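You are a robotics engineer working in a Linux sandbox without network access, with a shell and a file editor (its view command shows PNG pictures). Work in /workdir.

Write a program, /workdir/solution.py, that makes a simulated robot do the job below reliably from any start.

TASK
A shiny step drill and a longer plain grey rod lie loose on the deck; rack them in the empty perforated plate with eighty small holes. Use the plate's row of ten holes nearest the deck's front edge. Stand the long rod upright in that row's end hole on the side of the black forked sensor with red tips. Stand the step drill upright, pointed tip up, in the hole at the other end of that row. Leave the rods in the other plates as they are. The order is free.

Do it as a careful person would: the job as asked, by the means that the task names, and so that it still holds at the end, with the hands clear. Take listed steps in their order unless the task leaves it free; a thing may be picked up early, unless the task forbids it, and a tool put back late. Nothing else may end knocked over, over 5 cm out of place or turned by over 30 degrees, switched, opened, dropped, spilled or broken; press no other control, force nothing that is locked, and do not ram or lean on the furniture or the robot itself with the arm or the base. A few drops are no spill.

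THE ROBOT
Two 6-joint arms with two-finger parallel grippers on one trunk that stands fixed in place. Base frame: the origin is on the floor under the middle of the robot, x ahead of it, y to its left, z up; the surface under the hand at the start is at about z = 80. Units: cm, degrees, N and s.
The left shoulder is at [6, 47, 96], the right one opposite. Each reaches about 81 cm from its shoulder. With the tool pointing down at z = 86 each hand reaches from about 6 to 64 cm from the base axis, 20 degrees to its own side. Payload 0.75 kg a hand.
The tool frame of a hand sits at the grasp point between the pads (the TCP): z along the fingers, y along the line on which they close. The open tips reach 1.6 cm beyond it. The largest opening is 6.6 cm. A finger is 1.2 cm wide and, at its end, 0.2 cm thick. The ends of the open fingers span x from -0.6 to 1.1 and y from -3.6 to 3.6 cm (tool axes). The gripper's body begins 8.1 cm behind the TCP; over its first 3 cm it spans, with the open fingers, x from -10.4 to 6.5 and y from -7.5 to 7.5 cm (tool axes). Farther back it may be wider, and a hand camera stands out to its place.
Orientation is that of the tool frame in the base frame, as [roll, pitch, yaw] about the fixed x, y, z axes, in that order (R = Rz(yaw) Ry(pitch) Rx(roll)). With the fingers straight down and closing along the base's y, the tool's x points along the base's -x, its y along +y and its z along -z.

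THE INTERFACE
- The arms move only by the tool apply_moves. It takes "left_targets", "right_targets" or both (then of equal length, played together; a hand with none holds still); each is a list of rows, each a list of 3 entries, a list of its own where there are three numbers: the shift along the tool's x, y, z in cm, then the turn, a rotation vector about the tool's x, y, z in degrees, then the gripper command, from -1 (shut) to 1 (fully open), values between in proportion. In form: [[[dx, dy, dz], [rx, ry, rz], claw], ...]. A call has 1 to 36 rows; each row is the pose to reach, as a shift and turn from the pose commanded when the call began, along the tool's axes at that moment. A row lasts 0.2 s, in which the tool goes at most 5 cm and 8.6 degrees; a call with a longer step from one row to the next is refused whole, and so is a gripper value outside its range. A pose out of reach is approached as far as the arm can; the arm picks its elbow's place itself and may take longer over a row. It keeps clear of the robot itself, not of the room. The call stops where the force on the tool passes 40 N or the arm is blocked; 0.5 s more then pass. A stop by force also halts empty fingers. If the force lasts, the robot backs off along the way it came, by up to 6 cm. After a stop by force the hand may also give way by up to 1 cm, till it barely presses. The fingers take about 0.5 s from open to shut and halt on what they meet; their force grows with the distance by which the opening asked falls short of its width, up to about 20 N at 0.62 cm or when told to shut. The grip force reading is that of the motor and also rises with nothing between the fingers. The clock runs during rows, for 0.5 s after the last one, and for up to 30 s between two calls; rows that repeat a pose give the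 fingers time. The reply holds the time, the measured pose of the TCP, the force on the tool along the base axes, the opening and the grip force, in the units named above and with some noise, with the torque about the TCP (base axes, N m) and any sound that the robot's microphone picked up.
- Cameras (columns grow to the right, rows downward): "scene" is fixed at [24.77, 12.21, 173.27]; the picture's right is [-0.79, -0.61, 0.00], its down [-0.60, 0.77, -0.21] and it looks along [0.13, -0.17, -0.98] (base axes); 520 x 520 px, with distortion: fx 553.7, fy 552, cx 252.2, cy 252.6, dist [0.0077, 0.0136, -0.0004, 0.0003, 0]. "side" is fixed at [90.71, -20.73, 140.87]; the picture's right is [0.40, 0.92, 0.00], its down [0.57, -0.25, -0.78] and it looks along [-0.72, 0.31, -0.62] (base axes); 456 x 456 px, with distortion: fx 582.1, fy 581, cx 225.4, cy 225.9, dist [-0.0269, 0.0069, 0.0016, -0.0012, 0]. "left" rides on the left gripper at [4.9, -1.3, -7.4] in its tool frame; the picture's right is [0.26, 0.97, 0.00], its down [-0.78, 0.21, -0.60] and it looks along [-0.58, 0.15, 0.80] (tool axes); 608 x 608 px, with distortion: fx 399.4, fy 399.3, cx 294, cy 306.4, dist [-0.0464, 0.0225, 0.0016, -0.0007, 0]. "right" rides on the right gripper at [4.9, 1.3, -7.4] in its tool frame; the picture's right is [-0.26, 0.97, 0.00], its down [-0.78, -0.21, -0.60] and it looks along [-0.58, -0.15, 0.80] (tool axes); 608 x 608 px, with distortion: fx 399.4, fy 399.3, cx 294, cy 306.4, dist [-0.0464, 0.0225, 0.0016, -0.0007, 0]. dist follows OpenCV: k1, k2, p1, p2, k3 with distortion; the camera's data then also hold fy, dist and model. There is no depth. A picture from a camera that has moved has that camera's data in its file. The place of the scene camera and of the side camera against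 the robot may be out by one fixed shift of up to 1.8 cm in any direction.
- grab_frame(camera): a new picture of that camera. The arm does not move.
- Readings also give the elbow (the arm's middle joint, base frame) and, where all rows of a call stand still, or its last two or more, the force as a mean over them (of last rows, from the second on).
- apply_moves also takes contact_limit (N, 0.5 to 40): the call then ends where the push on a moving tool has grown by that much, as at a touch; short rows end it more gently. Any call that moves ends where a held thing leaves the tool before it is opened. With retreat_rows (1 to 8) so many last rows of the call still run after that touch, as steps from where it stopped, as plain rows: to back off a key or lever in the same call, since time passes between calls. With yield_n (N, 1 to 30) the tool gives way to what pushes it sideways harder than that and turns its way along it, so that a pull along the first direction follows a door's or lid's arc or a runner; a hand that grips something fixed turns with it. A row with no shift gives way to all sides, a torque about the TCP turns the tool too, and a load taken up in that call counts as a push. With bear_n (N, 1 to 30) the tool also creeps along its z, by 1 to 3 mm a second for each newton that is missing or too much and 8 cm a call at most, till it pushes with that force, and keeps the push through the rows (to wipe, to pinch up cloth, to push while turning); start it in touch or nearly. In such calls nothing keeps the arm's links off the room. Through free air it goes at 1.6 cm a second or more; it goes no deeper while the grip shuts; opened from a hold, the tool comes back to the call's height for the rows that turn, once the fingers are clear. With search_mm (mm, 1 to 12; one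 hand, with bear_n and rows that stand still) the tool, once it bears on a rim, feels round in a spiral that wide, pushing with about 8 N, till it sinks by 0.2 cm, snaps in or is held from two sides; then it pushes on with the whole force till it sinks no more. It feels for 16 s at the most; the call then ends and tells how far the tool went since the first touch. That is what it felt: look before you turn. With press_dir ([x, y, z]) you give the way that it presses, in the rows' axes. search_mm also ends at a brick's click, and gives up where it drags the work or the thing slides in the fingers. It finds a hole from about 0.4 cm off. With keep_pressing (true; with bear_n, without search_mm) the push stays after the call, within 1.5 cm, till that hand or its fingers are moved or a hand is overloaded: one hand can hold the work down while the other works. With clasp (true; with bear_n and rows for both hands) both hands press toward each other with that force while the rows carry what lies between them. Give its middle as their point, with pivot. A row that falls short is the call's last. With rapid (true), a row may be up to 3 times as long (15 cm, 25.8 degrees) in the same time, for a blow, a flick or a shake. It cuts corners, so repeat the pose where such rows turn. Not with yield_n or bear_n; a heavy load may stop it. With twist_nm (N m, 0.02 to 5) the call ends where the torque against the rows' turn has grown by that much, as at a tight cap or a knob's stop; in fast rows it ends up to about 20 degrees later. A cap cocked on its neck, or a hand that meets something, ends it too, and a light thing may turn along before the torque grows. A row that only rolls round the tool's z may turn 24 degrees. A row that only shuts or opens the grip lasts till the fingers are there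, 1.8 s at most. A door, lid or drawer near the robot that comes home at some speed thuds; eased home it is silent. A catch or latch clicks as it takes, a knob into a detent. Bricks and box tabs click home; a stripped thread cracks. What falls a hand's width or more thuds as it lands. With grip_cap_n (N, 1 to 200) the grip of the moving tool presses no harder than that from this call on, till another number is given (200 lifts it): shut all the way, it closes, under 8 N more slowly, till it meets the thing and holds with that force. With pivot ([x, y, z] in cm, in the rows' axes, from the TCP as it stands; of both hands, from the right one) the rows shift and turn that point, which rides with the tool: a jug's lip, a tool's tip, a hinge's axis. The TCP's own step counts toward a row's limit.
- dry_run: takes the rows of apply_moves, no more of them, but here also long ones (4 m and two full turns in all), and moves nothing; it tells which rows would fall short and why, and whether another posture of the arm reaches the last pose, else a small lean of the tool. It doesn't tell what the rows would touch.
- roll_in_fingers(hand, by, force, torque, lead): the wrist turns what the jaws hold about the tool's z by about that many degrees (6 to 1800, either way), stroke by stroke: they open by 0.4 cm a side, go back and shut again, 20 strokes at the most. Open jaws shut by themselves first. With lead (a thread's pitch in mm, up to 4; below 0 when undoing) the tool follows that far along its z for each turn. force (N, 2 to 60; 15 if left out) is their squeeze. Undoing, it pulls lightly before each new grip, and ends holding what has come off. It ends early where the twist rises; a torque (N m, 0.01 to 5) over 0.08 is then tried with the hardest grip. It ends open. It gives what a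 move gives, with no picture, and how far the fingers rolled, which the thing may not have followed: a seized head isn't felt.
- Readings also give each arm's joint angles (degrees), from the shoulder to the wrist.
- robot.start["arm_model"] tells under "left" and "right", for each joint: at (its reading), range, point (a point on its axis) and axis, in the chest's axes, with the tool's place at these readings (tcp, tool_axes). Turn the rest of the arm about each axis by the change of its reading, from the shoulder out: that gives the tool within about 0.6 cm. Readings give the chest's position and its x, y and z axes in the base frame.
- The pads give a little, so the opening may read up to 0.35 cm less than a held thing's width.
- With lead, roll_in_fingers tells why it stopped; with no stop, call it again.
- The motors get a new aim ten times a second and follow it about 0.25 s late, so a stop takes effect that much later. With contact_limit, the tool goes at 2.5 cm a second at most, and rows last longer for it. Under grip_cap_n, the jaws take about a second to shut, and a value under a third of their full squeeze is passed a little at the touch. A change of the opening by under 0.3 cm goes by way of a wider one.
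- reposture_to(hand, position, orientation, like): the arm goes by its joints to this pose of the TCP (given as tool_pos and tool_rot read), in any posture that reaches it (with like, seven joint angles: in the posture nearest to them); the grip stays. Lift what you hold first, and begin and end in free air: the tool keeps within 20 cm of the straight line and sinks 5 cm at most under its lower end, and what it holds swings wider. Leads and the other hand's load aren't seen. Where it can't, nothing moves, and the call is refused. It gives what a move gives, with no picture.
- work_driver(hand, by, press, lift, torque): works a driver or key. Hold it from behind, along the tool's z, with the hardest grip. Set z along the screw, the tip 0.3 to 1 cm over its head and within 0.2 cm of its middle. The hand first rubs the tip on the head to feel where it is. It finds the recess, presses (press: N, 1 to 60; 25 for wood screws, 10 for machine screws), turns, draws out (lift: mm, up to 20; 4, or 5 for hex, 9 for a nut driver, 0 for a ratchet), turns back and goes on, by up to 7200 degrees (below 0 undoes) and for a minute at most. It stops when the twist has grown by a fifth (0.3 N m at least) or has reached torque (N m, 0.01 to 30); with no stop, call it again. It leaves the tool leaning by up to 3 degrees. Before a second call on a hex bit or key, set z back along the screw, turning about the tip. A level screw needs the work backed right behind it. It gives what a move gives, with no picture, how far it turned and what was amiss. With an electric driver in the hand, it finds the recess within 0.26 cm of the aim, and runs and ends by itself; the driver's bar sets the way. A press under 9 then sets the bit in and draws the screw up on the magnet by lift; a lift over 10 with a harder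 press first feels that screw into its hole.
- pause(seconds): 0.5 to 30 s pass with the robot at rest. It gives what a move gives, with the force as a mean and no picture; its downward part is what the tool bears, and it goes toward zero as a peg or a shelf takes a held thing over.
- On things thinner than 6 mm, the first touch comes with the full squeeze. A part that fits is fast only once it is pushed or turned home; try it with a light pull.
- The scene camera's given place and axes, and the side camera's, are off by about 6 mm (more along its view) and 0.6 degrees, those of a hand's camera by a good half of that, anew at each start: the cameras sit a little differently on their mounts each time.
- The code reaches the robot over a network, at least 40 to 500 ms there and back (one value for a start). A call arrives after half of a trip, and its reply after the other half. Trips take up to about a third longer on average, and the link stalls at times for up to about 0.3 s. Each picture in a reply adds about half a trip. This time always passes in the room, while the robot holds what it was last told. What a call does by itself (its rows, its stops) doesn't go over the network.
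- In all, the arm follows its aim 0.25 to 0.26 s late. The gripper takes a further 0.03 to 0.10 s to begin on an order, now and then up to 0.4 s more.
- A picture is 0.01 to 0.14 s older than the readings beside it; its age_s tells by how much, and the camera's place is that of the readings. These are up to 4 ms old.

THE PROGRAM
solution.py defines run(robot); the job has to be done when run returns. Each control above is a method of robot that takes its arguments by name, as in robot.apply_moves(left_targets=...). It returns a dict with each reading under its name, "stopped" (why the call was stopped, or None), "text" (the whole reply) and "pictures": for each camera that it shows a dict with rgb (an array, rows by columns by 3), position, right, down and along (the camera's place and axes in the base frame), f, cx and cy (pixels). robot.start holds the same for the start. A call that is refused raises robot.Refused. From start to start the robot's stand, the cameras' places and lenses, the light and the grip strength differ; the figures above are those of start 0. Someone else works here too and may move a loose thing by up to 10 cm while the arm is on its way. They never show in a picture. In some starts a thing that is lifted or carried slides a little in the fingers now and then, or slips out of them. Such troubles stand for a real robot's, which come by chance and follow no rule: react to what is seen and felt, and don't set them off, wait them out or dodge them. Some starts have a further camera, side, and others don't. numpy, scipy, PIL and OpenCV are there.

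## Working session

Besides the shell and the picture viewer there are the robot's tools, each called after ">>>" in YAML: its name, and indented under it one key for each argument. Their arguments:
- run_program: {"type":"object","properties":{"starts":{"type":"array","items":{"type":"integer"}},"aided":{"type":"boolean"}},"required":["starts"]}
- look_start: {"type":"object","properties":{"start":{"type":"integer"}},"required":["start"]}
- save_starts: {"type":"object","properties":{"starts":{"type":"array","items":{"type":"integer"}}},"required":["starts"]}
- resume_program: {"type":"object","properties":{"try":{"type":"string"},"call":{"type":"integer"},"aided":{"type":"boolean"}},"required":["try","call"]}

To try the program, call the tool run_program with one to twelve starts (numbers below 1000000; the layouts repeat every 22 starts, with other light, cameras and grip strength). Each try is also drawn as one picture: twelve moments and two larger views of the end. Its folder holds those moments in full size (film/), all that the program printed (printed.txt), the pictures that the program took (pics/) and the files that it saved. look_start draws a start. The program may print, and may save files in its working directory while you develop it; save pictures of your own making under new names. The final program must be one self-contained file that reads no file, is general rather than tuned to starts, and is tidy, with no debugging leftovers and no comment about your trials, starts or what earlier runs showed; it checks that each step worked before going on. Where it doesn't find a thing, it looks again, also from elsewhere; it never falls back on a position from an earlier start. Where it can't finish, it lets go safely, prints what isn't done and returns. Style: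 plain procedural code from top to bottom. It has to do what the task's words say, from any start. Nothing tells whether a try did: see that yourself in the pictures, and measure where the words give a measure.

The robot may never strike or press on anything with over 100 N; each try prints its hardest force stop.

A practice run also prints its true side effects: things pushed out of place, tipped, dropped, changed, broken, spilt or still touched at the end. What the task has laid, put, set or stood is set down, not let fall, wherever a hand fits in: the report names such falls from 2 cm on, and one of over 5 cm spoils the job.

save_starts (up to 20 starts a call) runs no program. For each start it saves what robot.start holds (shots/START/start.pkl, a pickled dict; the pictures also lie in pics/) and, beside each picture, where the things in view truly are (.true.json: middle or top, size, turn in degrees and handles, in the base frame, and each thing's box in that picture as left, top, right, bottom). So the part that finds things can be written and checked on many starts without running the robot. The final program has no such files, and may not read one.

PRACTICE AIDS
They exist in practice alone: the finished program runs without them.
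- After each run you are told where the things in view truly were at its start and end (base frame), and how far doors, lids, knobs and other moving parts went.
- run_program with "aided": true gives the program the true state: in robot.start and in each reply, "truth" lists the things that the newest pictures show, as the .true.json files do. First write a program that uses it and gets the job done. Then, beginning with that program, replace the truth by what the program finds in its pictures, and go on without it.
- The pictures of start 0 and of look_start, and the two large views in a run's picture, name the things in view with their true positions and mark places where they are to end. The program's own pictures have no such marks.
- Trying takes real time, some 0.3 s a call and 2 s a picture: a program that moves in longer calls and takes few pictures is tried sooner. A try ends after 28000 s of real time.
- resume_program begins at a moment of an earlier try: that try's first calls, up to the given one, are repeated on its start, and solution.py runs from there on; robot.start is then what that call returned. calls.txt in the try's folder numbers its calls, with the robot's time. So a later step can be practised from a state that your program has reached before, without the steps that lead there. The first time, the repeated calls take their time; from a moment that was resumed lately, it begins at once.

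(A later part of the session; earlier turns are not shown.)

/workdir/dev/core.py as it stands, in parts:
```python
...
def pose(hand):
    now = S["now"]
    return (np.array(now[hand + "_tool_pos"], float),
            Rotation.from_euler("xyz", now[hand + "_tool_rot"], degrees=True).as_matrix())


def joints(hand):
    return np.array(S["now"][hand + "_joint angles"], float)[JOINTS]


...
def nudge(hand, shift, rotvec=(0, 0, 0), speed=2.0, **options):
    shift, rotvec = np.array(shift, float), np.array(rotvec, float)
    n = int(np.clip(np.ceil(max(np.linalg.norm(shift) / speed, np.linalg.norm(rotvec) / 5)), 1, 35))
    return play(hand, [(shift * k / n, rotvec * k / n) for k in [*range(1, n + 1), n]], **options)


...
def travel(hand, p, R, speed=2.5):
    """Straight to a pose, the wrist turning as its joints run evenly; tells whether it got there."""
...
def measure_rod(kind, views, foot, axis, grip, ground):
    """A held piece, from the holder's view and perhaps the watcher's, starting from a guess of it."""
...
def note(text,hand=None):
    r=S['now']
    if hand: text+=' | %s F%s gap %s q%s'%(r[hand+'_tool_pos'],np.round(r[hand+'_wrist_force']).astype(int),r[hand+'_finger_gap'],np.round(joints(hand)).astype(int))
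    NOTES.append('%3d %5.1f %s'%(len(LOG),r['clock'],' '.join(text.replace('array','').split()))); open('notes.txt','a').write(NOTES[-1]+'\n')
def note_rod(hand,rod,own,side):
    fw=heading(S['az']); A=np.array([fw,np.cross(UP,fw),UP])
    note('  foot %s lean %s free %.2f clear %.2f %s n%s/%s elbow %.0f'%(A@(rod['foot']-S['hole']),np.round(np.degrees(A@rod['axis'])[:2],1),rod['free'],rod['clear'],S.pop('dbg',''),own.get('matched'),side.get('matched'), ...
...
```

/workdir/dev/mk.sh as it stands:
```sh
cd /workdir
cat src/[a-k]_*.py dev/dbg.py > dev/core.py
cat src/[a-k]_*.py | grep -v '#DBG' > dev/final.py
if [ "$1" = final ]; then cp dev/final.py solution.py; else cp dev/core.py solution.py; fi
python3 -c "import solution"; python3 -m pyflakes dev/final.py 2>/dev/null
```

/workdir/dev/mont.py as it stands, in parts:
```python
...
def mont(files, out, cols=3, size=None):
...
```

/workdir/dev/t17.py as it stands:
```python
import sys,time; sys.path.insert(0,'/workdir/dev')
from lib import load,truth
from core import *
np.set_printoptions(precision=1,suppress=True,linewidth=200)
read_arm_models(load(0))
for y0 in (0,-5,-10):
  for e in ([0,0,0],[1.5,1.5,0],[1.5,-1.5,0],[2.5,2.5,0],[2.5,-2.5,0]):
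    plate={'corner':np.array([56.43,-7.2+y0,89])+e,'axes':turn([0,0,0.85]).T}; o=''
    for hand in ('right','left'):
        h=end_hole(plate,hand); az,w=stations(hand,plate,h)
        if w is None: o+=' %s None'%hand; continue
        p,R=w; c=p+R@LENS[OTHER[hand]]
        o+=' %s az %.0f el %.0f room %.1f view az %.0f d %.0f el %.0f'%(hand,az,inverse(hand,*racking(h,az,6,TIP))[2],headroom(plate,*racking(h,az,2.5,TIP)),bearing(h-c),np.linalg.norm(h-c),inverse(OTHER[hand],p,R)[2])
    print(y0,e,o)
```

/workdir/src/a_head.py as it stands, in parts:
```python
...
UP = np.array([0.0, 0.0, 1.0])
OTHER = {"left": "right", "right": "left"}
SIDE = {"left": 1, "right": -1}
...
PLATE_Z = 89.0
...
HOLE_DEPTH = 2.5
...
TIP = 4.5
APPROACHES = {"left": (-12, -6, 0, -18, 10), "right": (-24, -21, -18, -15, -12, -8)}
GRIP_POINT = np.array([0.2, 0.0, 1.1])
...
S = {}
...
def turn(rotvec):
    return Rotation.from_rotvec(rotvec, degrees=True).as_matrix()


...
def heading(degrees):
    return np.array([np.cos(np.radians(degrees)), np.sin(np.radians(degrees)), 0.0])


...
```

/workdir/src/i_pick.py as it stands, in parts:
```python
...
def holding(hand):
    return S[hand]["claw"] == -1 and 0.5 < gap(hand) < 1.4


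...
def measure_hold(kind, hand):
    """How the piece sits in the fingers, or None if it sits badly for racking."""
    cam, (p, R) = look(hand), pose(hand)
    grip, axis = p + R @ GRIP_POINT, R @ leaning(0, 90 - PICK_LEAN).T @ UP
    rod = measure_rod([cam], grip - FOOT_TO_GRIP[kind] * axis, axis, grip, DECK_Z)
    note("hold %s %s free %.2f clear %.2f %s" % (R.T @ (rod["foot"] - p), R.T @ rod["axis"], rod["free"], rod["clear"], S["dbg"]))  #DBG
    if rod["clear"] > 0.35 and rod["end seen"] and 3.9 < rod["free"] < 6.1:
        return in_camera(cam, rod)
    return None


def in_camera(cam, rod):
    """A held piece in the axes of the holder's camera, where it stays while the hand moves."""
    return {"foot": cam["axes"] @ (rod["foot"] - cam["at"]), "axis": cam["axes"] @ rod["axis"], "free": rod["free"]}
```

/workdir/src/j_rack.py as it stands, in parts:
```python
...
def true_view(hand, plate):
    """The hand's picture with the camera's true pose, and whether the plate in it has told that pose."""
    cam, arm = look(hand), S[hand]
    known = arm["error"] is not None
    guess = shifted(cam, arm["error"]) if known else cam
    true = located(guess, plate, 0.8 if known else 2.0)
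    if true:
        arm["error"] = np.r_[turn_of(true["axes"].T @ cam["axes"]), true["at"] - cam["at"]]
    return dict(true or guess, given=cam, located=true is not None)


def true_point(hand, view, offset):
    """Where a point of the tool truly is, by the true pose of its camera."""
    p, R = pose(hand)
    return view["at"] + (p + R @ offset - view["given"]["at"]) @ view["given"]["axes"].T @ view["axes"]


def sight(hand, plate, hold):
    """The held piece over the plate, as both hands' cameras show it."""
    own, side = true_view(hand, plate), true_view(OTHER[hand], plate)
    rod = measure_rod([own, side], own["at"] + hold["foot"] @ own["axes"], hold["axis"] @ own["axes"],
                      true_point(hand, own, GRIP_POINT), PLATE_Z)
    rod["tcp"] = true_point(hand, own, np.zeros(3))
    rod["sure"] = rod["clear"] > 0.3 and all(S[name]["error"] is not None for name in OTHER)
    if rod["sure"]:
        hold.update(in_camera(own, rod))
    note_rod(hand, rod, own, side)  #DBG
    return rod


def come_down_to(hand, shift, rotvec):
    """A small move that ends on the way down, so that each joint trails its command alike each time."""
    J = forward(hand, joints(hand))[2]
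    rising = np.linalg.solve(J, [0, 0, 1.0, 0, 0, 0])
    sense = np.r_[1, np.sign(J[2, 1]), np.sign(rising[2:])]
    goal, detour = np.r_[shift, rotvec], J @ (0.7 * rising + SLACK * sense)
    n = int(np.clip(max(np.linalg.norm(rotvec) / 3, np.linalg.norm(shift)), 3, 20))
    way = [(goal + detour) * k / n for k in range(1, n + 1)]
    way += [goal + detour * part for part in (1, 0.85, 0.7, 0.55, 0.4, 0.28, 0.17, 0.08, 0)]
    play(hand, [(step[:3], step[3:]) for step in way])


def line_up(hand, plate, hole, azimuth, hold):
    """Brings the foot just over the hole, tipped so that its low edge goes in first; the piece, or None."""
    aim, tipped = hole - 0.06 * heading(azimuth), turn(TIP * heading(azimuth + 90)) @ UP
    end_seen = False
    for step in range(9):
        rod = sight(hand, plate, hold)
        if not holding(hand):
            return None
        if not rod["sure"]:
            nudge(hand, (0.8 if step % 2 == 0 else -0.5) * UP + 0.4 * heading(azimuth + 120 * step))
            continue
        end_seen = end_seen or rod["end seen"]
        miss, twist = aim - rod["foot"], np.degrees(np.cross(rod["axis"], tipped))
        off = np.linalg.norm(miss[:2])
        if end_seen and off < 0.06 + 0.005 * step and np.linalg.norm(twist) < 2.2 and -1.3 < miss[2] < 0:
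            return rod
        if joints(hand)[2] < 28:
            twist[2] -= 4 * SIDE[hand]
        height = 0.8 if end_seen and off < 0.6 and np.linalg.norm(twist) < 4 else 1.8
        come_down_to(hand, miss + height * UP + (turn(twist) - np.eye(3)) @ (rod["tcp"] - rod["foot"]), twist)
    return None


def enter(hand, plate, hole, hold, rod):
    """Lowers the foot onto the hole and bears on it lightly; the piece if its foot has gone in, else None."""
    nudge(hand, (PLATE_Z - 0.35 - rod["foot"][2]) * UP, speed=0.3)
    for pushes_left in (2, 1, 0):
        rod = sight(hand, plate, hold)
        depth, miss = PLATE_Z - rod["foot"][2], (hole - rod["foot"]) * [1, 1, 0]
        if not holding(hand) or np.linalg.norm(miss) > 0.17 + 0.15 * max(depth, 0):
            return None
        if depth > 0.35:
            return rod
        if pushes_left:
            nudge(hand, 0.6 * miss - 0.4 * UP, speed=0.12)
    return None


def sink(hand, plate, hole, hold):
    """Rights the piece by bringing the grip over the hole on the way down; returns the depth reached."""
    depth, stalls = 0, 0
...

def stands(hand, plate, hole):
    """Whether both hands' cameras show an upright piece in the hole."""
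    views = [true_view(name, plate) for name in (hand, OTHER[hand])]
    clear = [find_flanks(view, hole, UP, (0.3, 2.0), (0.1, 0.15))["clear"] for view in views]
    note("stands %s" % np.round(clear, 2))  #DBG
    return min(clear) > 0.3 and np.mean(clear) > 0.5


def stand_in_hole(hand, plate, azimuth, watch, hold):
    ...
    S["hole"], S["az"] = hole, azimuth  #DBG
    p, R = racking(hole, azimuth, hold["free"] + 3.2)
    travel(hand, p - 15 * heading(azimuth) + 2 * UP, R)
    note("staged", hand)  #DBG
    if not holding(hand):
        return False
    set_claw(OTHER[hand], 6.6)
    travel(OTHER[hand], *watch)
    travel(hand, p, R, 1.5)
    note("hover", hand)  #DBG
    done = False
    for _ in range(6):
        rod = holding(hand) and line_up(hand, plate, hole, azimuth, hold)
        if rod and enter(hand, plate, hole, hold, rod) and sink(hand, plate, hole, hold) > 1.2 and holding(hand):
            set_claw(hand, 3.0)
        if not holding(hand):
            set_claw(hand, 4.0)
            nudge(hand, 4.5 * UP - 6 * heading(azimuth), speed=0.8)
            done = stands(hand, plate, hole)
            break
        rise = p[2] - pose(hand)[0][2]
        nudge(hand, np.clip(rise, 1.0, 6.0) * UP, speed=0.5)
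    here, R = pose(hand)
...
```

```bash
cd /workdir && python3 - <<'EOF'
def sub(f,a,b):
    s=open(f).read(); assert a in s,(f,a); open(f,'w').write(s.replace(a,b))
sub('src/i_pick.py','measure_rod([cam],','measure_rod(kind, [cam],')
sub('src/i_pick.py','rod["end seen"]','rod["ends seen"]')
sub('src/i_pick.py','return in_camera(cam, rod)\n','return dict(in_camera(cam, rod), kind=kind)\n')
sub('src/a_head.py','"left": (-12, -6, 0, -18, 10)','"left": (-12, -6, -18, 0, -24, -30, 10)')
s=open('src/j_rack.py').read()
a=s.index('def sight'); b=s.index('def come_down_to')
s=s[:a]+'''def sight(hand, plate, hold):
    """The held piece over the plate, as both hands' cameras show it, or else as it was last measured."""
    own, side = true_view(hand, plate), true_view(OTHER[hand], plate)
    foot, axis = own["at"] + hold["foot"] @ own["axes"], hold["axis"] @ own["axes"]
    rod = measure_rod(hold["kind"], [own, side], foot, axis, true_point(hand, own, GRIP_POINT), PLATE_Z)
    note_rod(hand, rod, own, side)  #DBG
    sure = rod["clear"] > 0.3 and rod["ends seen"] and all(S[name]["error"] is not None for name in OTHER)
    if sure:
        foot, axis = rod["foot"], rod["axis"]
        hold.update(in_camera(own, rod))
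    return {"foot": foot, "axis": axis, "grip": foot + hold["free"] * axis, "sure": sure,
            "tcp": true_point(hand, own, np.zeros(3))}


'''+s[b:]
a=s.index('def line_up'); b=s.index('def stands')
s=s[:a]+'''def line_up(hand, plate, hole, azimuth, hold):
    """Brings the foot just over the hole, tipped so that its low edge goes in first; the piece, or None."""
    aim, tipped = hole - 0.06 * heading(azimuth), turn(TIP * heading(azimuth + 90)) @ UP
    unsure = 0
    for step in range(10):
        rod = sight(hand, plate, hold)
        unsure += not rod["sure"]
        if not holding(hand) or unsure > 3:
            return None
        if not rod["sure"]:
            nudge(hand, 0.4 * UP - (2.0 if S[hand]["error"] is None else 0.6) * heading(azimuth + 30 * (-1) ** step))
            continue
        miss, twist = aim - rod["foot"], np.degrees(np.cross(rod["axis"], tipped))
        off = np.linalg.norm(miss[:2])
        if off < 0.06 + 0.005 * step and np.linalg.norm(twist) < 2.2 and -1.3 < miss[2] < 0:
            return rod
        if joints(hand)[2] < 28:
            twist[2] -= 4 * SIDE[hand]
        height = 0.8 if off < 0.6 and np.linalg.norm(twist) < 4 else 1.8
        come_down_to(hand, miss + height * UP + (turn(twist) - np.eye(3)) @ (rod["tcp"] - rod["foot"]), twist)
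    return None


def enter(hand, plate, hole, hold, rod):
    """Lowers the foot onto the hole and bears on it lightly; the piece if its foot has gone in, else None."""
    nudge(hand, (PLATE_Z - 0.35 - rod["foot"][2]) * UP, speed=0.3)
    for pushes_left in (2, 1, 0):
        rod = sight(hand, plate, hold)
        depth, miss = PLATE_Z - rod["foot"][2], (hole - rod["foot"]) * [1, 1, 0]
        if not holding(hand) or np.linalg.norm(miss) > 0.17 + 0.15 * max(depth, 0):
            return None
        if depth > 0.35:
            return rod
        if pushes_left:
            nudge(hand, 0.6 * miss - 0.4 * UP, speed=0.12)
    return None


def sink(hand, plate, hole, hold, rod):
    """Rights the piece by bringing the grip over the hole on the way down; tells whether it is well in."""
    depth, stalls = PLATE_Z - rod["foot"][2], 0
    for _ in range(12):
        miss = (hole - rod["grip"]) * [1, 1, 0]
        aside = np.clip(0.7 * miss, -0.25, 0.25) * (np.linalg.norm(miss) > 0.08)
        nudge(hand, aside - np.clip(HOLE_DEPTH + 0.1 - depth, 0.3, 0.55) * UP, speed=0.15)
        rod = sight(hand, plate, hold)
        reached = PLATE_Z - rod["foot"][2]
        stalls, depth = stalls + 1 if reached < depth + 0.12 else 0, reached
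        note("sink %s depth %.2f" % (rod["grip"] - hole, depth), hand)  #DBG
        if depth > HOLE_DEPTH - 0.15 or stalls > (1 if depth > HOLE_DEPTH - 0.5 else 2) or not holding(hand):
            break
    return depth > 1.5


'''+s[b:]
s=s.replace('''    travel(hand, p, R, 1.5)
''','''    travel(hand, p - 4 * heading(azimuth), R, 1.5)
''')
s=s.replace('''        if rod and enter(hand, plate, hole, hold, rod) and sink(hand, plate, hole, hold) > 1.2 and holding(hand):
''','''        rod = rod and enter(hand, plate, hole, hold, rod)
        if rod and sink(hand, plate, hole, hold, rod) and holding(hand):
''')
s=s.replace('''    return dict(true or guess, given=cam, located=true is not None)''','''    return dict(true or guess, given=cam)''')
s=s.replace('''    """The hand's picture with the camera's true pose, and whether the plate in it has told that pose."""''','''    """The hand's picture with the camera's true pose, told by the plate in it or in the last one that showed it."""''')
s=s.replace("    for _ in range(6):\n        rod = holding","    for _ in range(4):\n        rod = holding")
open('src/j_rack.py','w').write(s)
EOF
sh dev/mk.sh; python3 dev/t17.py
cat > dev/brief.py <<'EOF'
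import sys,re,glob
for d in sorted(glob.glob('/workdir/runs/%s_start*'%sys.argv[1]),key=lambda d:int(d.split('start')[1])):
    try: L=open(d+'/notes.txt').read().splitlines()
    except: print(d,'no notes'); continue
    o=[]; n=0; un=0; last=None
    for l in L:
        w=l.split()
        if w[2]=='foot':
            n+=1; m=re.search(r'free (\S+) clear (\S+) end \S+ (\S+) n(\w+)/(\w+)',l); f=float(m[1])
            if float(m[2])<=0.3 or float(m[3])<=0.5: un+=1
            elif last is not None and abs(f-last)>0.3: o.append('SLIDE%+.1f@%s'%(f-last,w[0]))
            if float(m[2])>0.3 and float(m[3])>0.5: last=f
            continue
        if w[2]=='sink': dep=w[w.index('depth')+1]; continue
        if w[2]=='hold': last=float(w[w.index('free')+1]); o.append('hold%.1f'%last); dep=None; n=un=0
        elif w[2]=='stands': o.append('n%d/u%d d%s %s'%(n,un,dep,''.join(w[3:]).replace('0.','.')))
        elif w[2] in('drill','rod'): o.append('| %s az%s%s'%(w[2],w[4],' NONE' if 'None' in l else ''))
        elif w[2]=='touch': o.append('t'+w[3])
        elif w[2] in('STOP','put','lay'): o.append(' '.join(w[2:5])+'@'+w[0])
        elif w[2] in('lifted','staged','hover','shut'):
            g=float(w[w.index('gap')+1])
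            if not 0.5<g<1.4: o.append('EMPTY-%s@%s'%(w[2],w[0]))
        elif w[2]=='pick' and 'None' in l: o.append('nolook')
    print(d.split('start')[1],' '.join(o),'T'+L[-1].split()[1])
EOF
```

```text
0 [0, 0, 0]  right az -23 el 37 room 1.9 view az -81 d 30 el 62 left az -11 el 81 room 2.8 view az 47 d 30 el 95
0 [1.5, 1.5, 0]  right az -14 el 41 room -1.4 view az -72 d 30 el 75 left az -11 el 81 room 2.8 view az 47 d 30 el 89
0 [1.5, -1.5, 0]  right az -23 el 39 room 1.9 view az -81 d 30 el 53 left az -11 el 73 room 2.8 view az 47 d 30 el 94
0 [2.5, 2.5, 0]  right az -11 el 36 room -2.9 view az -69 d 30 el 78 left az -11 el 81 room 2.8 view az 47 d 30 el 85
0 [2.5, -2.5, 0]  right az -23 el 40 room 1.9 view az -81 d 30 el 45 left az -11 el 68 room 2.8 view az 47 d 30 el 94
-5 [0, 0, 0]  right az -23 el 60 room 1.9 view az -81 d 30 el 51 left az -11 el 67 room 2.8 view az 47 d 30 el 103
-5 [1.5, 1.5, 0]  right az -23 el 49 room 1.9 view az -81 d 30 el 48 left az -11 el 68 room 2.8 view az 47 d 30 el 98
-5 [1.5, -1.5, 0]  right az -23 el 61 room 1.9 view az -81 d 30 el 39 left az -11 el 58 room 2.8 view az 47 d 30 el 103
-5 [2.5, 2.5, 0]  right az -23 el 40 room 1.9 view az -81 d 30 el 45 left az -11 el 68 room 2.8 view az 47 d 30 el 94
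-5 [2.5, -2.5, 0]  right az -23 el 61 room 1.9 view az -81 d 32 el 47 left az -11 el 51 room 2.8 view az 47 d 30 el 102
-10 [0, 0, 0]  right az -23 el 75 room 1.9 view az -81 d 30 el 34 left az -11 el 49 room 2.8 view az 47 d 30 el 110
-10 [1.5, 1.5, 0]  right az -23 el 67 room 1.9 view az -81 d 32 el 49 left az -11 el 50 room 2.8 view az 47 d 30 el 105
-10 [1.5, -1.5, 0]  right az -23 el 75 room 1.9 view az -81 d 32 el 39 left az -17 el 43 room 2.8 view az 41 d 30 el 111
-10 [2.5, 2.5, 0]  right az -23 el 61 room 1.9 view az -81 d 32 el 47 left az -11 el 51 room 2.8 view az 47 d 30 el 102
-10 [2.5, -2.5, 0]  right az -23 el 75 room 1.9 view az -74 d 32 el 52 left az -23 el 39 room 2.8 view az 28 d 30 el 110
```

>>> run_program:
  starts: [0,1,3,4,5,6]

```text
start 0: the program ran to its end; ended at 209 s after 129 calls; force stops 0; side effects: none; picture: runs/013_start0/film.png
truly, at the start (base frame, cm): long carbide rod middle [30.6, 10.0, 80.5], turned -90.0 degrees; plate D row 1 hole 1 top [56.2, 8.3, 86.5], turned -89.0 degrees; step drill middle [32.4, -8.0, 80.5], turned -90.0 degrees; plate D row 1 hole 10 top [56.4, -7.2, 86.5], turned -89.0 degrees; eighty-hole perforated plate middle [62.4, 0.6, 87.6], turned -89.0 degrees; jaws drawer middle [40.2, 23.5, 68.7], slid to 0.0 (shut 0.0, open 42.0); green start button middle [48.6, -38.5, 85.0], slid to -0.0 (shut 0.0, open 0.4)
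truly, at the end (base frame, cm): long carbide rod middle [31.2, 6.2, 80.6], turned 100.0 degrees; plate D row 1 hole 1 top [56.2, 8.3, 86.5], turned -89.0 degrees; step drill middle [56.4, -7.2, 90.6], turned 68.0 degrees; plate D row 1 hole 10 top [56.4, -7.2, 86.5], turned -89.0 degrees; green start button middle [48.6, -38.5, 85.0], slid to -0.0 (shut 0.0, open 0.4); black stop button middle [48.6, -43.5, 85.0], slid to -0.0 (shut 0.0, open 0.4); blue count clear button middle [48.6, -48.5, 85.0], slid to -0.0 (shut 0.0, open 0.4); cell light switch middle [48.2, -55.6, 85.2], turned to 90.0 degrees (shut 0.0, open 90.0); jaws drawer middle [40.2, 23.5, 68.7], slid to 0.0 (shut 0.0, open 42.0)
truly, parts that move: jaws drawer slides from 0 (shut) to 420 (open) mm: 0 at the start, 0 to 0 on the way, 0 at the end; green start button slides from 0 (shut) to 4 (open) mm: -0 at the start, -0 to -0 on the way, -0 at the end; black stop button slides from 0 (shut) to 4 (open) mm: -0 at the start, -0 to -0 on the way, -0 at the end; blue count clear button slides from 0 (shut) to 4 (open) mm: -0 at the start, -0 to -0 on the way, -0 at the end; collets drawer slides from 0 (shut) to 420 (open) mm: 0 at the start, 0 to 0 on the way, 0 at the end; narrow cupboard door turns from 0 (shut) to 100 (open) degrees: 0 at the start, 0 to 0 on the way, 0 at the end; console emergency stop slides from 0 (shut) to 8 (open) mm: 0 at the start, 0 to 0 on the way, 0 at the end; cell light switch turns from 0 (shut) to 90 (open) degrees: 90 at the start, 90 to 90 on the way, 90 at the end
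The drill stands in its hole.
The rod is not racked: it lies where no hand can take it.

start 1: the program ran to its end; ended at 322 s after 202 calls; force stops 0; side effects: none; picture: runs/013_start1/film.png
truly, at the start (base frame, cm): long carbide rod middle [30.6, 0.0, 80.5], turned -90.0 degrees; plate D row 1 hole 1 top [56.2, -1.8, 86.5], turned -89.0 degrees; step drill middle [32.4, -18.0, 80.5], turned -90.0 degrees; plate D row 1 hole 10 top [56.4, -17.2, 86.5], turned -89.0 degrees; eighty-hole perforated plate middle [62.4, -9.4, 87.6], turned -89.0 degrees; jaws drawer middle [40.2, 13.5, 68.7], slid to 0.0 (shut 0.0, open 42.0); green start button middle [48.6, -48.5, 85.0], slid to -0.0 (shut 0.0, open 0.4)
truly, at the end (base frame, cm): long carbide rod middle [61.9, -2.8, 89.5], turned -99.0 degrees; plate D row 1 hole 1 top [56.2, -1.8, 86.5], turned -89.0 degrees; step drill middle [56.4, -17.2, 90.6], turned 59.0 degrees; plate D row 1 hole 10 top [56.4, -17.2, 86.5], turned -89.0 degrees; green start button middle [48.6, -48.5, 85.0], slid to -0.0 (shut 0.0, open 0.4); black stop button middle [48.6, -53.5, 85.0], slid to -0.0 (shut 0.0, open 0.4); blue count clear button middle [48.6, -58.5, 85.0], slid to -0.0 (shut 0.0, open 0.4)
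truly, parts that move: jaws drawer slides from 0 (shut) to 420 (open) mm: 0 at the start, 0 to 0 on the way, 0 at the end; green start button slides from 0 (shut) to 4 (open) mm: -0 at the start, -0 to -0 on the way, -0 at the end; black stop button slides from 0 (shut) to 4 (open) mm: -0 at the start, -0 to -0 on the way, -0 at the end; console emergency stop slides from 0 (shut) to 8 (open) mm: 0 at the start, 0 to 0 on the way, 0 at the end; collets drawer slides from 0 (shut) to 420 (open) mm: 0 at the start, 0 to 0 on the way, 0 at the end; cell light switch turns from 0 (shut) to 90 (open) degrees: 90 at the start, 90 to 90 on the way, 90 at the end; blue count clear button slides from 0 (shut) to 4 (open) mm: -0 at the start, -0 to -0 on the way, -0 at the end
The drill stands in its hole.
The rod is not racked: it is seen neither on the deck nor in its hole.

start 3: the program ran to its end; ended at 189 s after 140 calls; force stops 0; side effects: none; picture: runs/013_start3/film.png
truly, at the start (base frame, cm): long carbide rod middle [30.6, 10.0, 80.5], turned -90.0 degrees; plate D row 1 hole 1 top [56.2, 8.3, 86.5], turned -89.0 degrees; step drill middle [32.4, -8.0, 80.5], turned -90.0 degrees; plate D row 1 hole 10 top [56.4, -7.2, 86.5], turned -89.0 degrees; green start button middle [48.6, -38.5, 85.0], slid to -0.0 (shut 0.0, open 0.4); jaws drawer middle [40.2, 23.5, 68.7], slid to 0.0 (shut 0.0, open 42.0); eighty-hole perforated plate middle [62.4, 0.6, 87.6], turned -89.0 degrees; blue count clear button middle [48.6, -48.5, 85.0], slid to -0.0 (shut 0.0, open 0.4)
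truly, at the end (base frame, cm): long carbide rod middle [56.2, 8.3, 92.4], turned 71.0 degrees; plate D row 1 hole 1 top [56.2, 8.3, 86.5], turned -89.0 degrees; step drill middle [56.4, -7.2, 90.6], turned 65.0 degrees; plate D row 1 hole 10 top [56.4, -7.2, 86.5], turned -89.0 degrees; green start button middle [48.6, -38.5, 85.0], slid to -0.0 (shut 0.0, open 0.4); black stop button middle [48.6, -43.5, 85.0], slid to -0.0 (shut 0.0, open 0.4); cell light switch middle [48.2, -55.6, 85.2], turned to 90.0 degrees (shut 0.0, open 90.0); jaws drawer middle [40.2, 23.5, 68.7], slid to 0.0 (shut 0.0, open 42.0); main switch middle [48.2, -63.1, 85.2], turned to 90.0 degrees (shut 0.0, open 90.0)
truly, parts that move: green start button slides from 0 (shut) to 4 (open) mm: -0 at the start, -0 to -0 on the way, -0 at the end; jaws drawer slides from 0 (shut) to 420 (open) mm: 0 at the start, 0 to 0 on the way, 0 at the end; blue count clear button slides from 0 (shut) to 4 (open) mm: -0 at the start, -0 to -0 on the way, -0 at the end; console emergency stop slides from 0 (shut) to 8 (open) mm: 0 at the start, 0 to 0 on the way, 0 at the end; collets drawer slides from 0 (shut) to 420 (open) mm: 0 at the start, 0 to 0 on the way, 0 at the end; black stop button slides from 0 (shut) to 4 (open) mm: -0 at the start, -0 to -0 on the way, -0 at the end; cell light switch turns from 0 (shut) to 90 (open) degrees: 90 at the start, 90 to 90 on the way, 90 at the end; main switch turns from 0 (shut) to 90 (open) degrees: 90 at the start, 90 to 90 on the way, 90 at the end
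The drill stands in its hole.
The rod stands in its hole.

start 4: the program ran to its end; ended at 196 s after 160 calls; force stops 0; side effects: none; picture: runs/013_start4/film.png
truly, at the start (base frame, cm): long carbide rod middle [30.6, 0.0, 80.5], turned -90.0 degrees; plate D row 1 hole 1 top [56.2, -1.8, 86.5], turned -89.0 degrees; step drill middle [32.4, -18.0, 80.5], turned -90.0 degrees; plate D row 1 hole 10 top [56.4, -17.2, 86.5], turned -89.0 degrees; eighty-hole perforated plate middle [62.4, -9.4, 87.6], turned -89.0 degrees; jaws drawer middle [40.2, 13.5, 68.7], slid to 0.0 (shut 0.0, open 42.0)
truly, at the end (base frame, cm): long carbide rod middle [56.1, -1.8, 92.4], turned 76.0 degrees; plate D row 1 hole 1 top [56.1, -1.8, 86.5], turned -90.0 degrees; step drill middle [56.2, -17.3, 90.6], turned 61.0 degrees; plate D row 1 hole 10 top [56.3, -17.3, 86.5], turned -90.0 degrees; green start button middle [48.6, -48.5, 85.0], slid to -0.0 (shut 0.0, open 0.4); black stop button middle [48.6, -53.5, 85.0], slid to -0.0 (shut 0.0, open 0.4); blue count clear button middle [48.6, -58.5, 85.0], slid to -0.0 (shut 0.0, open 0.4); console emergency stop middle [46.9, -70.0, 93.5], slid to 0.0 (shut 0.0, open 0.8)
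truly, parts that move: jaws drawer slides from 0 (shut) to 420 (open) mm: 0 at the start, 0 to 0 on the way, 0 at the end; blue count clear button slides from 0 (shut) to 4 (open) mm: -0 at the start, -0 to -0 on the way, -0 at the end; narrow cupboard door turns from 0 (shut) to 100 (open) degrees: 0 at the start, 0 to 0 on the way, 0 at the end; console emergency stop slides from 0 (shut) to 8 (open) mm: 0 at the start, 0 to 0 on the way, 0 at the end; collets drawer slides from 0 (shut) to 420 (open) mm: 0 at the start, 0 to 0 on the way, 0 at the end; green start button slides from 0 (shut) to 4 (open) mm: -0 at the start, -0 to -0 on the way, -0 at the end; black stop button slides from 0 (shut) to 4 (open) mm: -0 at the start, -0 to -0 on the way, -0 at the end
The drill stands in its hole.
The rod stands in its hole.

start 5: the program ran to its end; ended at 214 s after 138 calls; force stops 0; side effects: none; picture: runs/013_start5/film.png
truly, at the start (base frame, cm): long carbide rod middle [30.6, 5.0, 80.5], turned -90.0 degrees; plate D row 1 hole 1 top [56.2, 3.3, 86.5], turned -89.0 degrees; step drill middle [32.4, -13.0, 80.5], turned -90.0 degrees; plate D row 1 hole 10 top [56.4, -12.2, 86.5], turned -89.0 degrees; eighty-hole perforated plate middle [62.4, -4.4, 87.6], turned -89.0 degrees; green start button middle [48.6, -43.5, 85.0], slid to -0.0 (shut 0.0, open 0.4)
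truly, at the end (base frame, cm): long carbide rod middle [56.1, 3.3, 92.4], turned 73.0 degrees; plate D row 1 hole 1 top [56.2, 3.2, 86.5], turned -89.0 degrees; step drill middle [56.3, -12.2, 90.6], turned 27.0 degrees; plate D row 1 hole 10 top [56.4, -12.2, 86.5], turned -89.0 degrees; green start button middle [48.6, -43.5, 85.0], slid to -0.0 (shut 0.0, open 0.4); cell light switch middle [48.2, -60.6, 85.2], turned to 90.0 degrees (shut 0.0, open 90.0)
truly, parts that move: green start button slides from 0 (shut) to 4 (open) mm: -0 at the start, -0 to -0 on the way, -0 at the end; black stop button slides from 0 (shut) to 4 (open) mm: -0 at the start, -0 to -0 on the way, -0 at the end; console emergency stop slides from 0 (shut) to 8 (open) mm: 0 at the start, 0 to 0 on the way, 0 at the end; jaws drawer slides from 0 (shut) to 420 (open) mm: 0 at the start, 0 to 0 on the way, 0 at the end; cell light switch turns from 0 (shut) to 90 (open) degrees: 90 at the start, 90 to 90 on the way, 90 at the end
The drill stands in its hole.
The rod stands in its hole.

start 6: the program ran to its end; ended at 181 s after 138 calls; force stops 0; side effects: none; picture: runs/013_start6/film.png
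truly, at the start (base frame, cm): long carbide rod middle [30.6, 10.0, 80.5], turned -90.0 degrees; plate D row 1 hole 1 top [56.2, 8.3, 86.5], turned -89.0 degrees; step drill middle [32.4, -8.0, 80.5], turned -90.0 degrees; plate D row 1 hole 10 top [56.4, -7.2, 86.5], turned -89.0 degrees; eighty-hole perforated plate middle [62.4, 0.6, 87.6], turned -89.0 degrees; jaws drawer middle [40.2, 23.5, 68.7], slid to 0.0 (shut 0.0, open 42.0); green start button middle [48.6, -38.5, 85.0], slid to -0.0 (shut 0.0, open 0.4)
truly, at the end (base frame, cm): long carbide rod middle [56.2, 8.3, 92.4], turned 71.0 degrees; plate D row 1 hole 1 top [56.2, 8.3, 86.5], turned -89.0 degrees; step drill middle [56.4, -7.2, 90.6], turned 69.0 degrees; plate D row 1 hole 10 top [56.4, -7.2, 86.5], turned -89.0 degrees; green start button middle [48.6, -38.5, 85.0], slid to -0.0 (shut 0.0, open 0.4); console emergency stop middle [46.9, -60.0, 93.5], slid to 0.0 (shut 0.0, open 0.8); cell light switch middle [48.2, -55.6, 85.2], turned to 90.0 degrees (shut 0.0, open 90.0); jaws drawer middle [40.2, 23.5, 68.7], slid to 0.0 (shut 0.0, open 42.0)
truly, parts that move: jaws drawer slides from 0 (shut) to 420 (open) mm: 0 at the start, 0 to 0 on the way, 0 at the end; green start button slides from 0 (shut) to 4 (open) mm: -0 at the start, -0 to -0 on the way, -0 at the end; collets drawer slides from 0 (shut) to 420 (open) mm: 0 at the start, 0 to 0 on the way, 0 at the end; console emergency stop slides from 0 (shut) to 8 (open) mm: 0 at the start, 0 to 0 on the way, 0 at the end; cell light switch turns from 0 (shut) to 90 (open) degrees: 90 at the start, 90 to 90 on the way, 90 at the end; main switch turns from 0 (shut) to 90 (open) degrees: 90 at the start, 90 to 90 on the way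, 90 at the end
The drill stands in its hole.
The rod stands in its hole.
```

```bash
cd /workdir && python3 dev/brief.py 013; echo; sed -n '/rod az/,$p' runs/013_start0/notes.txt | cut -c1-170; echo; sed -n '/rod az/,$p' runs/013_start1/notes.txt | cut -c1-170
```

```text
0 | drill az-23 t0.60 hold4.7 n9/u0 d2.42 [.541.] | rod az-11 t-0.07 EMPTY-shut@67 EMPTY-lifted@69 | rod az-11 t0.03 hold5.2 put back@84 t3.99 t3.97 t3.90 | rod az-11 lay better left@101 t0.11 t4.13 t4.12 t4.11 | rod az-11 T204.7
1 | drill az-23 t-0.66 hold4.9 SLIDE+0.3@26 SLIDE+0.3@59 n16/u3 d2.43 [.94.98] | rod az-11 t1.09 t1.07 t1.08 EMPTY-shut@93 EMPTY-lifted@95 | rod az-11 t-0.32 hold5.7 STOP stopped in@114 EMPTY-staged@114 | rod az-11 t-0.14 STOP stopped in@129 EMPTY-lifted@129 | rod az-11 t-0.31 hold5.8 STOP stopped in@176 n8/u0 dNone [.68.12] | rod az-11 NONE T319.8
3 | drill az-24 t0.17 hold4.6 n17/u0 d2.40 [.571.] | rod az-12 t0.11 hold5.2 n11/u1 d2.38 [.91.74] T179.7
4 | drill az-24 t0.03 hold4.6 SLIDE+0.5@68 n24/u0 d2.40 [.491.] | rod az-12 t-0.11 hold5.4 n8/u1 d2.48 [.84.82] T185.7
5 | drill az-23 t-0.77 EMPTY-shut@12 EMPTY-lifted@14 | drill az-23 t-0.83 hold4.4 SLIDE+0.9@56 SLIDE-0.7@59 n10/u0 d2.37 [.71.97] | rod az-11 t0.09 hold5.6 n12/u0 d2.54 [.75.87] T203.6
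6 | drill az-23 t-0.51 hold5.0 n11/u0 d2.43 [.67.99] | rod az-11 t-0.95 hold5.0 n16/u2 d2.39 [.84.76] T171.4

 58  83.5 rod az -11 bar (([28.03, 9.89, 79.81]), -3)
 61  90.2 pick look 11 (([30.56, 11.62, 80.11]), 0, 'L11.5 f1.0')
 63  91.8 pick look 6 (([30.89, 11.6 , 80.34]), 0, 'L11.6 f1.2')
 66  98.1 touch -0.07 | [31.01, 11.64, 81.12] F[-1 5 0] gap 3.61 q[ 67 25 112 -46 40 -77]
 67  99.7 shut | [30.97, 11.68, 81.09] F[ 0 0 -2] gap 0.0 q[ 67 25 112 -46 40 -77]
 69 104.2 lifted | [30.84, 11.82, 91.02] F[ 0 1 -9] gap 3.6 q[ 67 14 107 -35 53 -94]
 74 113.4 rod az -11 bar (([27.47, 19.7 , 79.65]), -168)
 76 116.1 pick look 11 (([28.43, 18.69, 81.29]), 14, 'L12.2 f1.0')
 78 117.5 pick look 6 (([28.68, 19.07, 81.28]), 13, 'L12.3 f1.2')
 81 123.9 touch 0.03 | [28.81, 19.02, 82.16] F[-4 4 0] gap 3.6 q[ 38 28 104 25 69 37]
 82 125.5 shut | [28.83, 19.04, 82.15] F[-2 1 0] gap 1.02 q[ 38 28 104 25 69 37]
 83 128.4 lifted | [28.49, 19.28, 92.07] F[ -2 1 -10] gap 1.02 q[38 18 99 23 85 44]
 84 128.4 hold [5.16 0.06 2.83] [-0.97 -0. -0.26] free 5.23 clear 0.67 end 0.14 0.49
 84 128.4 put back
 89 139.3 touch 3.99 | [30.89, 7.19, 85.39] F[ 1 -1 -3] gap 1.02 q[ 70 28 96 -37 56 -78]
 90 140.6 touch 3.97 | [30.89, 7.18, 85.37] F[ 2 -2 -1] gap 1.02 q[ 70 28 97 -37 56 -78]
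 91 141.8 touch 3.90 | [30.86, 7.32, 85.3] F[ 0 3 -2] gap 1.02 q[ 70 28 97 -37 56 -78]
101 158.3 rod az -11 bar (([28.26, 5.99, 79.01]), -174)
101 158.3 lay better left 18 1 10
103 160.9 pick look 11 (([28.91, 5.51, 80.79]), 9, 'L11.9 f1.2')
105 162.4 pick look 6 (([29.23, 5.61, 80.93]), 8, 'L12.1 f0.9')
108 168.4 touch 0.11 | [29.83, 5.66, 82.03] F[-1 2 -1] gap 3.62 q[54 40 78 17 72 55]
109 170.3 shut | [29.66, 5.87, 82.03] F[-6 8 0] gap 1.04 q[54 40 78 16 72 55]
110 173.1 lifted | [29.43, 6.13, 91.32] F[ -1 2 -10] gap 1.04 q[54 34 70 16 87 60]
115 184.2 touch 4.13 | [31.06, 7.36, 85.66] F[-1 3 -3] gap 1.04 q[ 65 27 93 -22 56 -94]
116 185.6 touch 4.12 | [31.09, 7.22, 85.65] F[ 1 2 -1] gap 1.04 q[ 65 27 93 -22 56 -93]
117 186.9 touch 4.11 | [31.09, 7.23, 85.64] F[-1 3 -2] gap 1.04 q[ 65 27 93 -22 56 -93]
128 204.7 rod az -11 bar (([29.51, 6.41, 78.7 ]), -174)

 80 116.4 rod az -11 bar (([29.63, -0.51, 80.69]), -1)
 84 125.1 pick look 11 (([29.85, 0.45, 80.54]), 1, 'L11.8 f1.1')
 87 127.7 pick look 6 (([30.02, 0.6 , 80.62]), 0, 'L11.8 f1.0')
 90 133.2 touch 1.09 | [30.03, 0.53, 82.56] F[-1 4 0] gap 3.6 q[ 73 38 84 -36 55 -86]
 91 134.3 touch 1.07 | [29.99, 0.54, 82.54] F[ 1 -3 1] gap 3.6 q[ 73 38 84 -36 55 -86]
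 92 136.0 touch 1.08 | [30.02, 0.67, 82.55] F[-1 6 -1] gap 3.6 q[ 73 38 84 -36 55 -86]
 93 137.7 shut | [30.0, 0.64, 82.5] F[ 4 -11 0] gap 0.0 q[ 73 38 84 -36 55 -86]
 95 143.2 lifted | [29.91, 1.03, 91.95] F[ 0 3 -9] gap 3.6 q[ 73 31 77 -31 69 -96]
100 153.1 rod az -11 bar (([29.83, -0.58, 80.69]), -1)
104 161.9 pick look 11 (([29.87, 0.42, 80.63]), 1, 'L11.8 f1.1')
107 164.5 pick look 6 (([30. , 0.59, 80.69]), 0, 'L11.9 f1.1')
110 172.0 touch -0.32 | [29.86, 0.54, 81.22] F[ 1 -1 0] gap 3.56 q[ 73 39 85 -37 53 -84]
111 173.7 shut | [29.85, 0.55, 81.22] F[ 1 -4 -1] gap 0.99 q[ 73 39 85 -37 53 -84]
112 176.6 lifted | [29.66, 0.9, 90.31] F[ 0 2 -11] gap 1.01 q[ 73 31 80 -32 66 -94]
113 176.6 hold [ 5.14 -0.1 3.98] [-0.87 0. -0.49] free 5.72 clear 1.00 end 0.00 1.14
114 179.2 STOP stopped in row 8 (left hand): the held thing left the tool; the commanded pose is now the measured one | [32.02, 0.63, 93.05] F[ 0 2 -1] gap 0.0 q[ 73 29 8
114 179.2 staged | [32.02, 0.63, 93.05] F[ 0 2 -1] gap 0.0 q[ 73 29 80 -38 63 -58]
118 187.6 rod az -11 bar (([31.64, 0.96, 80.4 ]), 11)
121 194.9 pick look 11 (([31.56, 1.85, 80.54]), 11, 'L11.8 f1.2')
124 197.5 pick look 6 (([31.72, 2.12, 80.47]), 10, 'L11.7 f1.3')
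127 204.4 touch -0.14 | [31.85, 2.05, 81.19] F[-1 3 1] gap 3.6 q[ 71 41 82 -36 57 -79]
128 206.1 shut | [31.86, 2.07, 81.19] F[-1 1 -1] gap 0.99 q[ 71 41 82 -36 57 -79]
129 209.1 STOP stopped in row 11 (left hand): the held thing left the tool; the commanded pose is now the measured one | [31.77, 2.34, 90.51] F[ 1 -3 3] gap 0.0 q[ 71 33 
129 209.1 lifted | [31.77, 2.34, 90.51] F[ 1 -3 3] gap 0.0 q[ 71 33 77 -32 69 -88]
133 217.9 rod az -11 bar (([31.67, 1.74, 80.54]), 10)
137 226.2 pick look 11 (([31.74, 2.71, 80.54]), 11, 'L11.8 f0.9')
140 228.9 pick look 6 (([31.88, 2.88, 80.62]), 10, 'L11.8 f1.4')
143 235.8 touch -0.31 | [31.98, 2.81, 81.16] F[-1 3 -1] gap 3.62 q[ 71 40 84 -36 56 -78]
144 237.5 shut | [32.01, 2.82, 81.19] F[ 2 -4 0] gap 0.99 q[ 71 40 84 -37 56 -78]
145 240.4 lifted | [31.84, 3.3, 90.21] F[ 0 2 -10] gap 0.99 q[ 71 32 80 -32 69 -88]
146 240.4 hold [ 4.84 -0.09 4.57] [-0.85 0. -0.53] free 5.78 clear 1.00 end -0.02 1.27
148 248.0 staged | [41.66, 1.24, 101.06] F[ 7 -20 -3] gap 0.97 q[ 66 25 84 -66 51 91]
152 257.2 hover | [52.69, -0.43, 99.33] F[-9 13 0] gap 0.97 q[ 56 39 62 -60 45 77]
154 257.2 foot [-2.99 -0.03 3.81] lean [-2.5 1.7] free 5.84 clear 0.43 end 0.00 1.05 nNone/59 elbow 62
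157 259.3 foot [-3.21 -1.28 3.49] lean [-3.2 -0.8] free 5.88 clear 0.81 end 0.00 2.62 n47/60 elbow 63
160 263.6 foot [-0.34 0.11 3.24] lean [3.2 0.3] free 5.98 clear 0.72 end 0.00 2.45 n36/61 elbow 49
163 267.5 foot [-0.03 0.17 0.38] lean [ 5.1 -0.5] free 5.96 clear 0.84 end 0.00 2.05 n46/60 elbow 48
166 271.5 foot [-0.07 -0.06 0.45] lean [ 4.7 -0.1] free 5.95 clear 0.85 end 0.00 2.09 nNone/61 elbow 48
169 273.9 foot [-0.03 -0.08 -0.02] lean [5.5 0. ] free 5.98 clear 0.86 end 0.00 0.93 nNone/59 elbow 49
172 276.5 foot [-0.02 -0.04 -0. ] lean [6.4 0.2] free 5.94 clear 0.84 end 0.00 1.03 nNone/59 elbow 49
175 279.0 foot [-0.07 0.01 -0.13] lean [8.4 0.8] free 5.90 clear 0.83 end 0.00 1.01 nNone/60 elbow 50
176 281.4 STOP stopped in row 4 (left hand): the held thing left the tool; the commanded pose is now the measured one | [55.5, -0.76, 95.37] F[-3 2 1] gap 0.0 q[ 52 48 49
180 286.1 stands [0.68 0.12]
201 319.8 rod az -11 bar None
```

```bash
cd /workdir && grep -v "foot\|pick look\|sink\|staged\|hover\|lifted\|shut" runs/012_start1/notes.txt | cut -c1-150 | awk '{$2="";print}' | cut -c1-110 | tr '\n' ';' | sed 's/| \[[^;]*;/;/g' | cut -c1-3500; echo; grep -n "left the\|thud\|sound" runs/013_start1/calls.txt | cut -c1-300 | head; sed -n 140,143p runs/013_start1/calls.txt | cut -c1-300; cat runs/013_start1/printed.txt; ls runs/013_start1
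```

```text
0  plate (([ 57.6 , -16.89, 89. ]), 0.8) left;3  drill az -23 bar (([ 31.4 , -16.63, 81.53]), 0);12  touch -0.67 ;15  hold [ 4.64 -0.1 3.17] [-0.87 0.01 -0.5 ] free 4.88 clear 1.00 end 0.02 0.79;193  put back;198  touch 3.30 ;199  touch 3.33 ;200  touch 3.23 ;206  drill az -23 bar (([ 35.02, -16.11, 81.15]), -9);215  touch -0.67 ;218  hold [ 4.66 -0.05 3.25] [-0.85 0.01 -0.53] free 4.92 clear 1.00 end 0.04 0.86;396  put back;401  touch 0.23 ;407  drill az -23 bar (([ 33.79, -16.17, 81.55]), -8);416  touch -0.80 ;419  hold [ 4.66 -0.03 3.26] [-0.86 0. -0.52] free 4.93 clear 1.00 end 0.04 0.85;597  put back;602  touch -0.12 ;608  drill az -23 bar (([ 34.3 , -15.61, 81.35]), -9);617  touch -0.80 ;620  hold [ 4.74 -0.07 3.35] [-0.85 0. -0.52] free 5.05 clear 1.00 end 0.04 0.85;798  put back;803  touch 3.12 ;804  touch 3.08 ;805  touch 3.07 ;811  drill az -23 bar (([ 33.99, -16.14, 81.35]), -8);820  touch -0.72 ;823  hold [ 4.75 -0.15 3.3 ] [-0.85 0.02 -0.52] free 5.03 clear 1.00 end 0.02 0.85;1001  put back;1006  touch -0.14 ;1012  drill az -23 bar (([ 34.19, -15.71, 81.54]), -7);1021  touch -0.82 ;1023  STOP stopped in row 9 (right hand): the held thing left the tool; the commanded pose is now the measured;1028  drill az -23 bar (([ 34.09, -15.82, 81.35]), -9);1037  touch -0.72 ;1040  hold [ 4.45 -0.04 3.18] [-0.85 0. -0.53] free 4.71 clear 1.00 end 0.02 0.85;1218  put back;1223  touch -0.14 ;1229  drill az -23 bar (([ 33.86, -15.6 , 81.35]), -9);1238  touch -0.70 ;1241  hold [ 4.71 -0.07 3.29] [-0.85 0.01 -0.53] free 4.99 clear 1.00 end 0.00 0.85;1419  put back;1424  touch 3.21 ;1425  touch 3.20 ;1426  touch 3.14 ;1432  drill az -23 bar (([ 35.99, -16.41, 81.35]), -8);1441  touch -0.69 ;1444  hold [ 4.64 -0.06 3.29] [-0.85 0. -0.53] free 4.93 clear 1.00 end 0.02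 0.76;1622  put back;1627  touch 3.37 ;1628  touch 3.32 ;1629  touch 3.26 ;1637  rod az -11 bar (([29.73, -0.56, 80.69]), 0);1647  touch -0.27 ;1650  hold [ 4.84 -0.07 4.14] [-0.85 -0. -0.52] free 5.55 clear 1.00 end -0.02 0.80;1681  stands [0.84 0.79];

140 229.1 s grab_frame
141 231.0 s apply_moves
142 232.5 s apply_moves
143 235.8 s apply_moves
The drill stands in its hole.
The rod is not racked: it is seen neither on the deck nor in its hole.
calls.txt
film
film.png
log.pkl
notes.txt
pics
printed.txt
solution.py
```

```bash
cd /workdir && ls runs/013_start1/pics | grep png | tr '\n' ' ' | cut -c900-; echo; ls runs/013_start0/pics | grep png | tr '\n' ' ' | cut -c400-
```

```text
201_right.png 203_left.png 204_right.png 206_left.png 207_right.png 211_left.png 212_right.png 219_left.png 222_left.png 223_left.png 226_left.png 229_right.png 231_right.png 233_right.png 235_right.png 

ft.png 076_left.png 090_left.png 093_left.png 095_left.png 102_left.png 118_left.png 120_left.png 122_left.png 125_left.png 127_left.png 148_left.png 151_left.png 154_left.png 
```

```bash
cd /workdir && P=runs/013_start1/pics; python3 - <<'EOF'
import cv2,glob,os,sys
sys.path.insert(0,'dev'); from mont import mont
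P='runs/013_start1/pics/'
F=sorted(glob.glob(P+'*.png'),key=lambda f:int(os.path.basename(f).split('_')[0])); print([os.path.basename(f)[:-4] for f in F][-36:])
L=[cv2.imread(P+n+'.png')[:400,150:500] for n in ('201_right','203_left','206_left','211_left')]
L=[cv2.imread(f) for f in F[-18:-6]]
mont(L,'/tmp/m.png',4,380)
EOF
```

```text
['127_left', '130_left', '137_left', '143_left', '147_left', '150_left', '161_left', '165_left', '168_left', '175_left', '183_left', '184_right', '187_left', '188_right', '190_left', '191_right', '193_left', '194_right', '196_left', '197_right', '200_left', '201_right', '203_left', '204_right', '206_left', '207_right', '211_left', '212_right', '219_left', '222_left', '223_left', '226_left', '229_right', '231_right', '233_right', '235_right']
```

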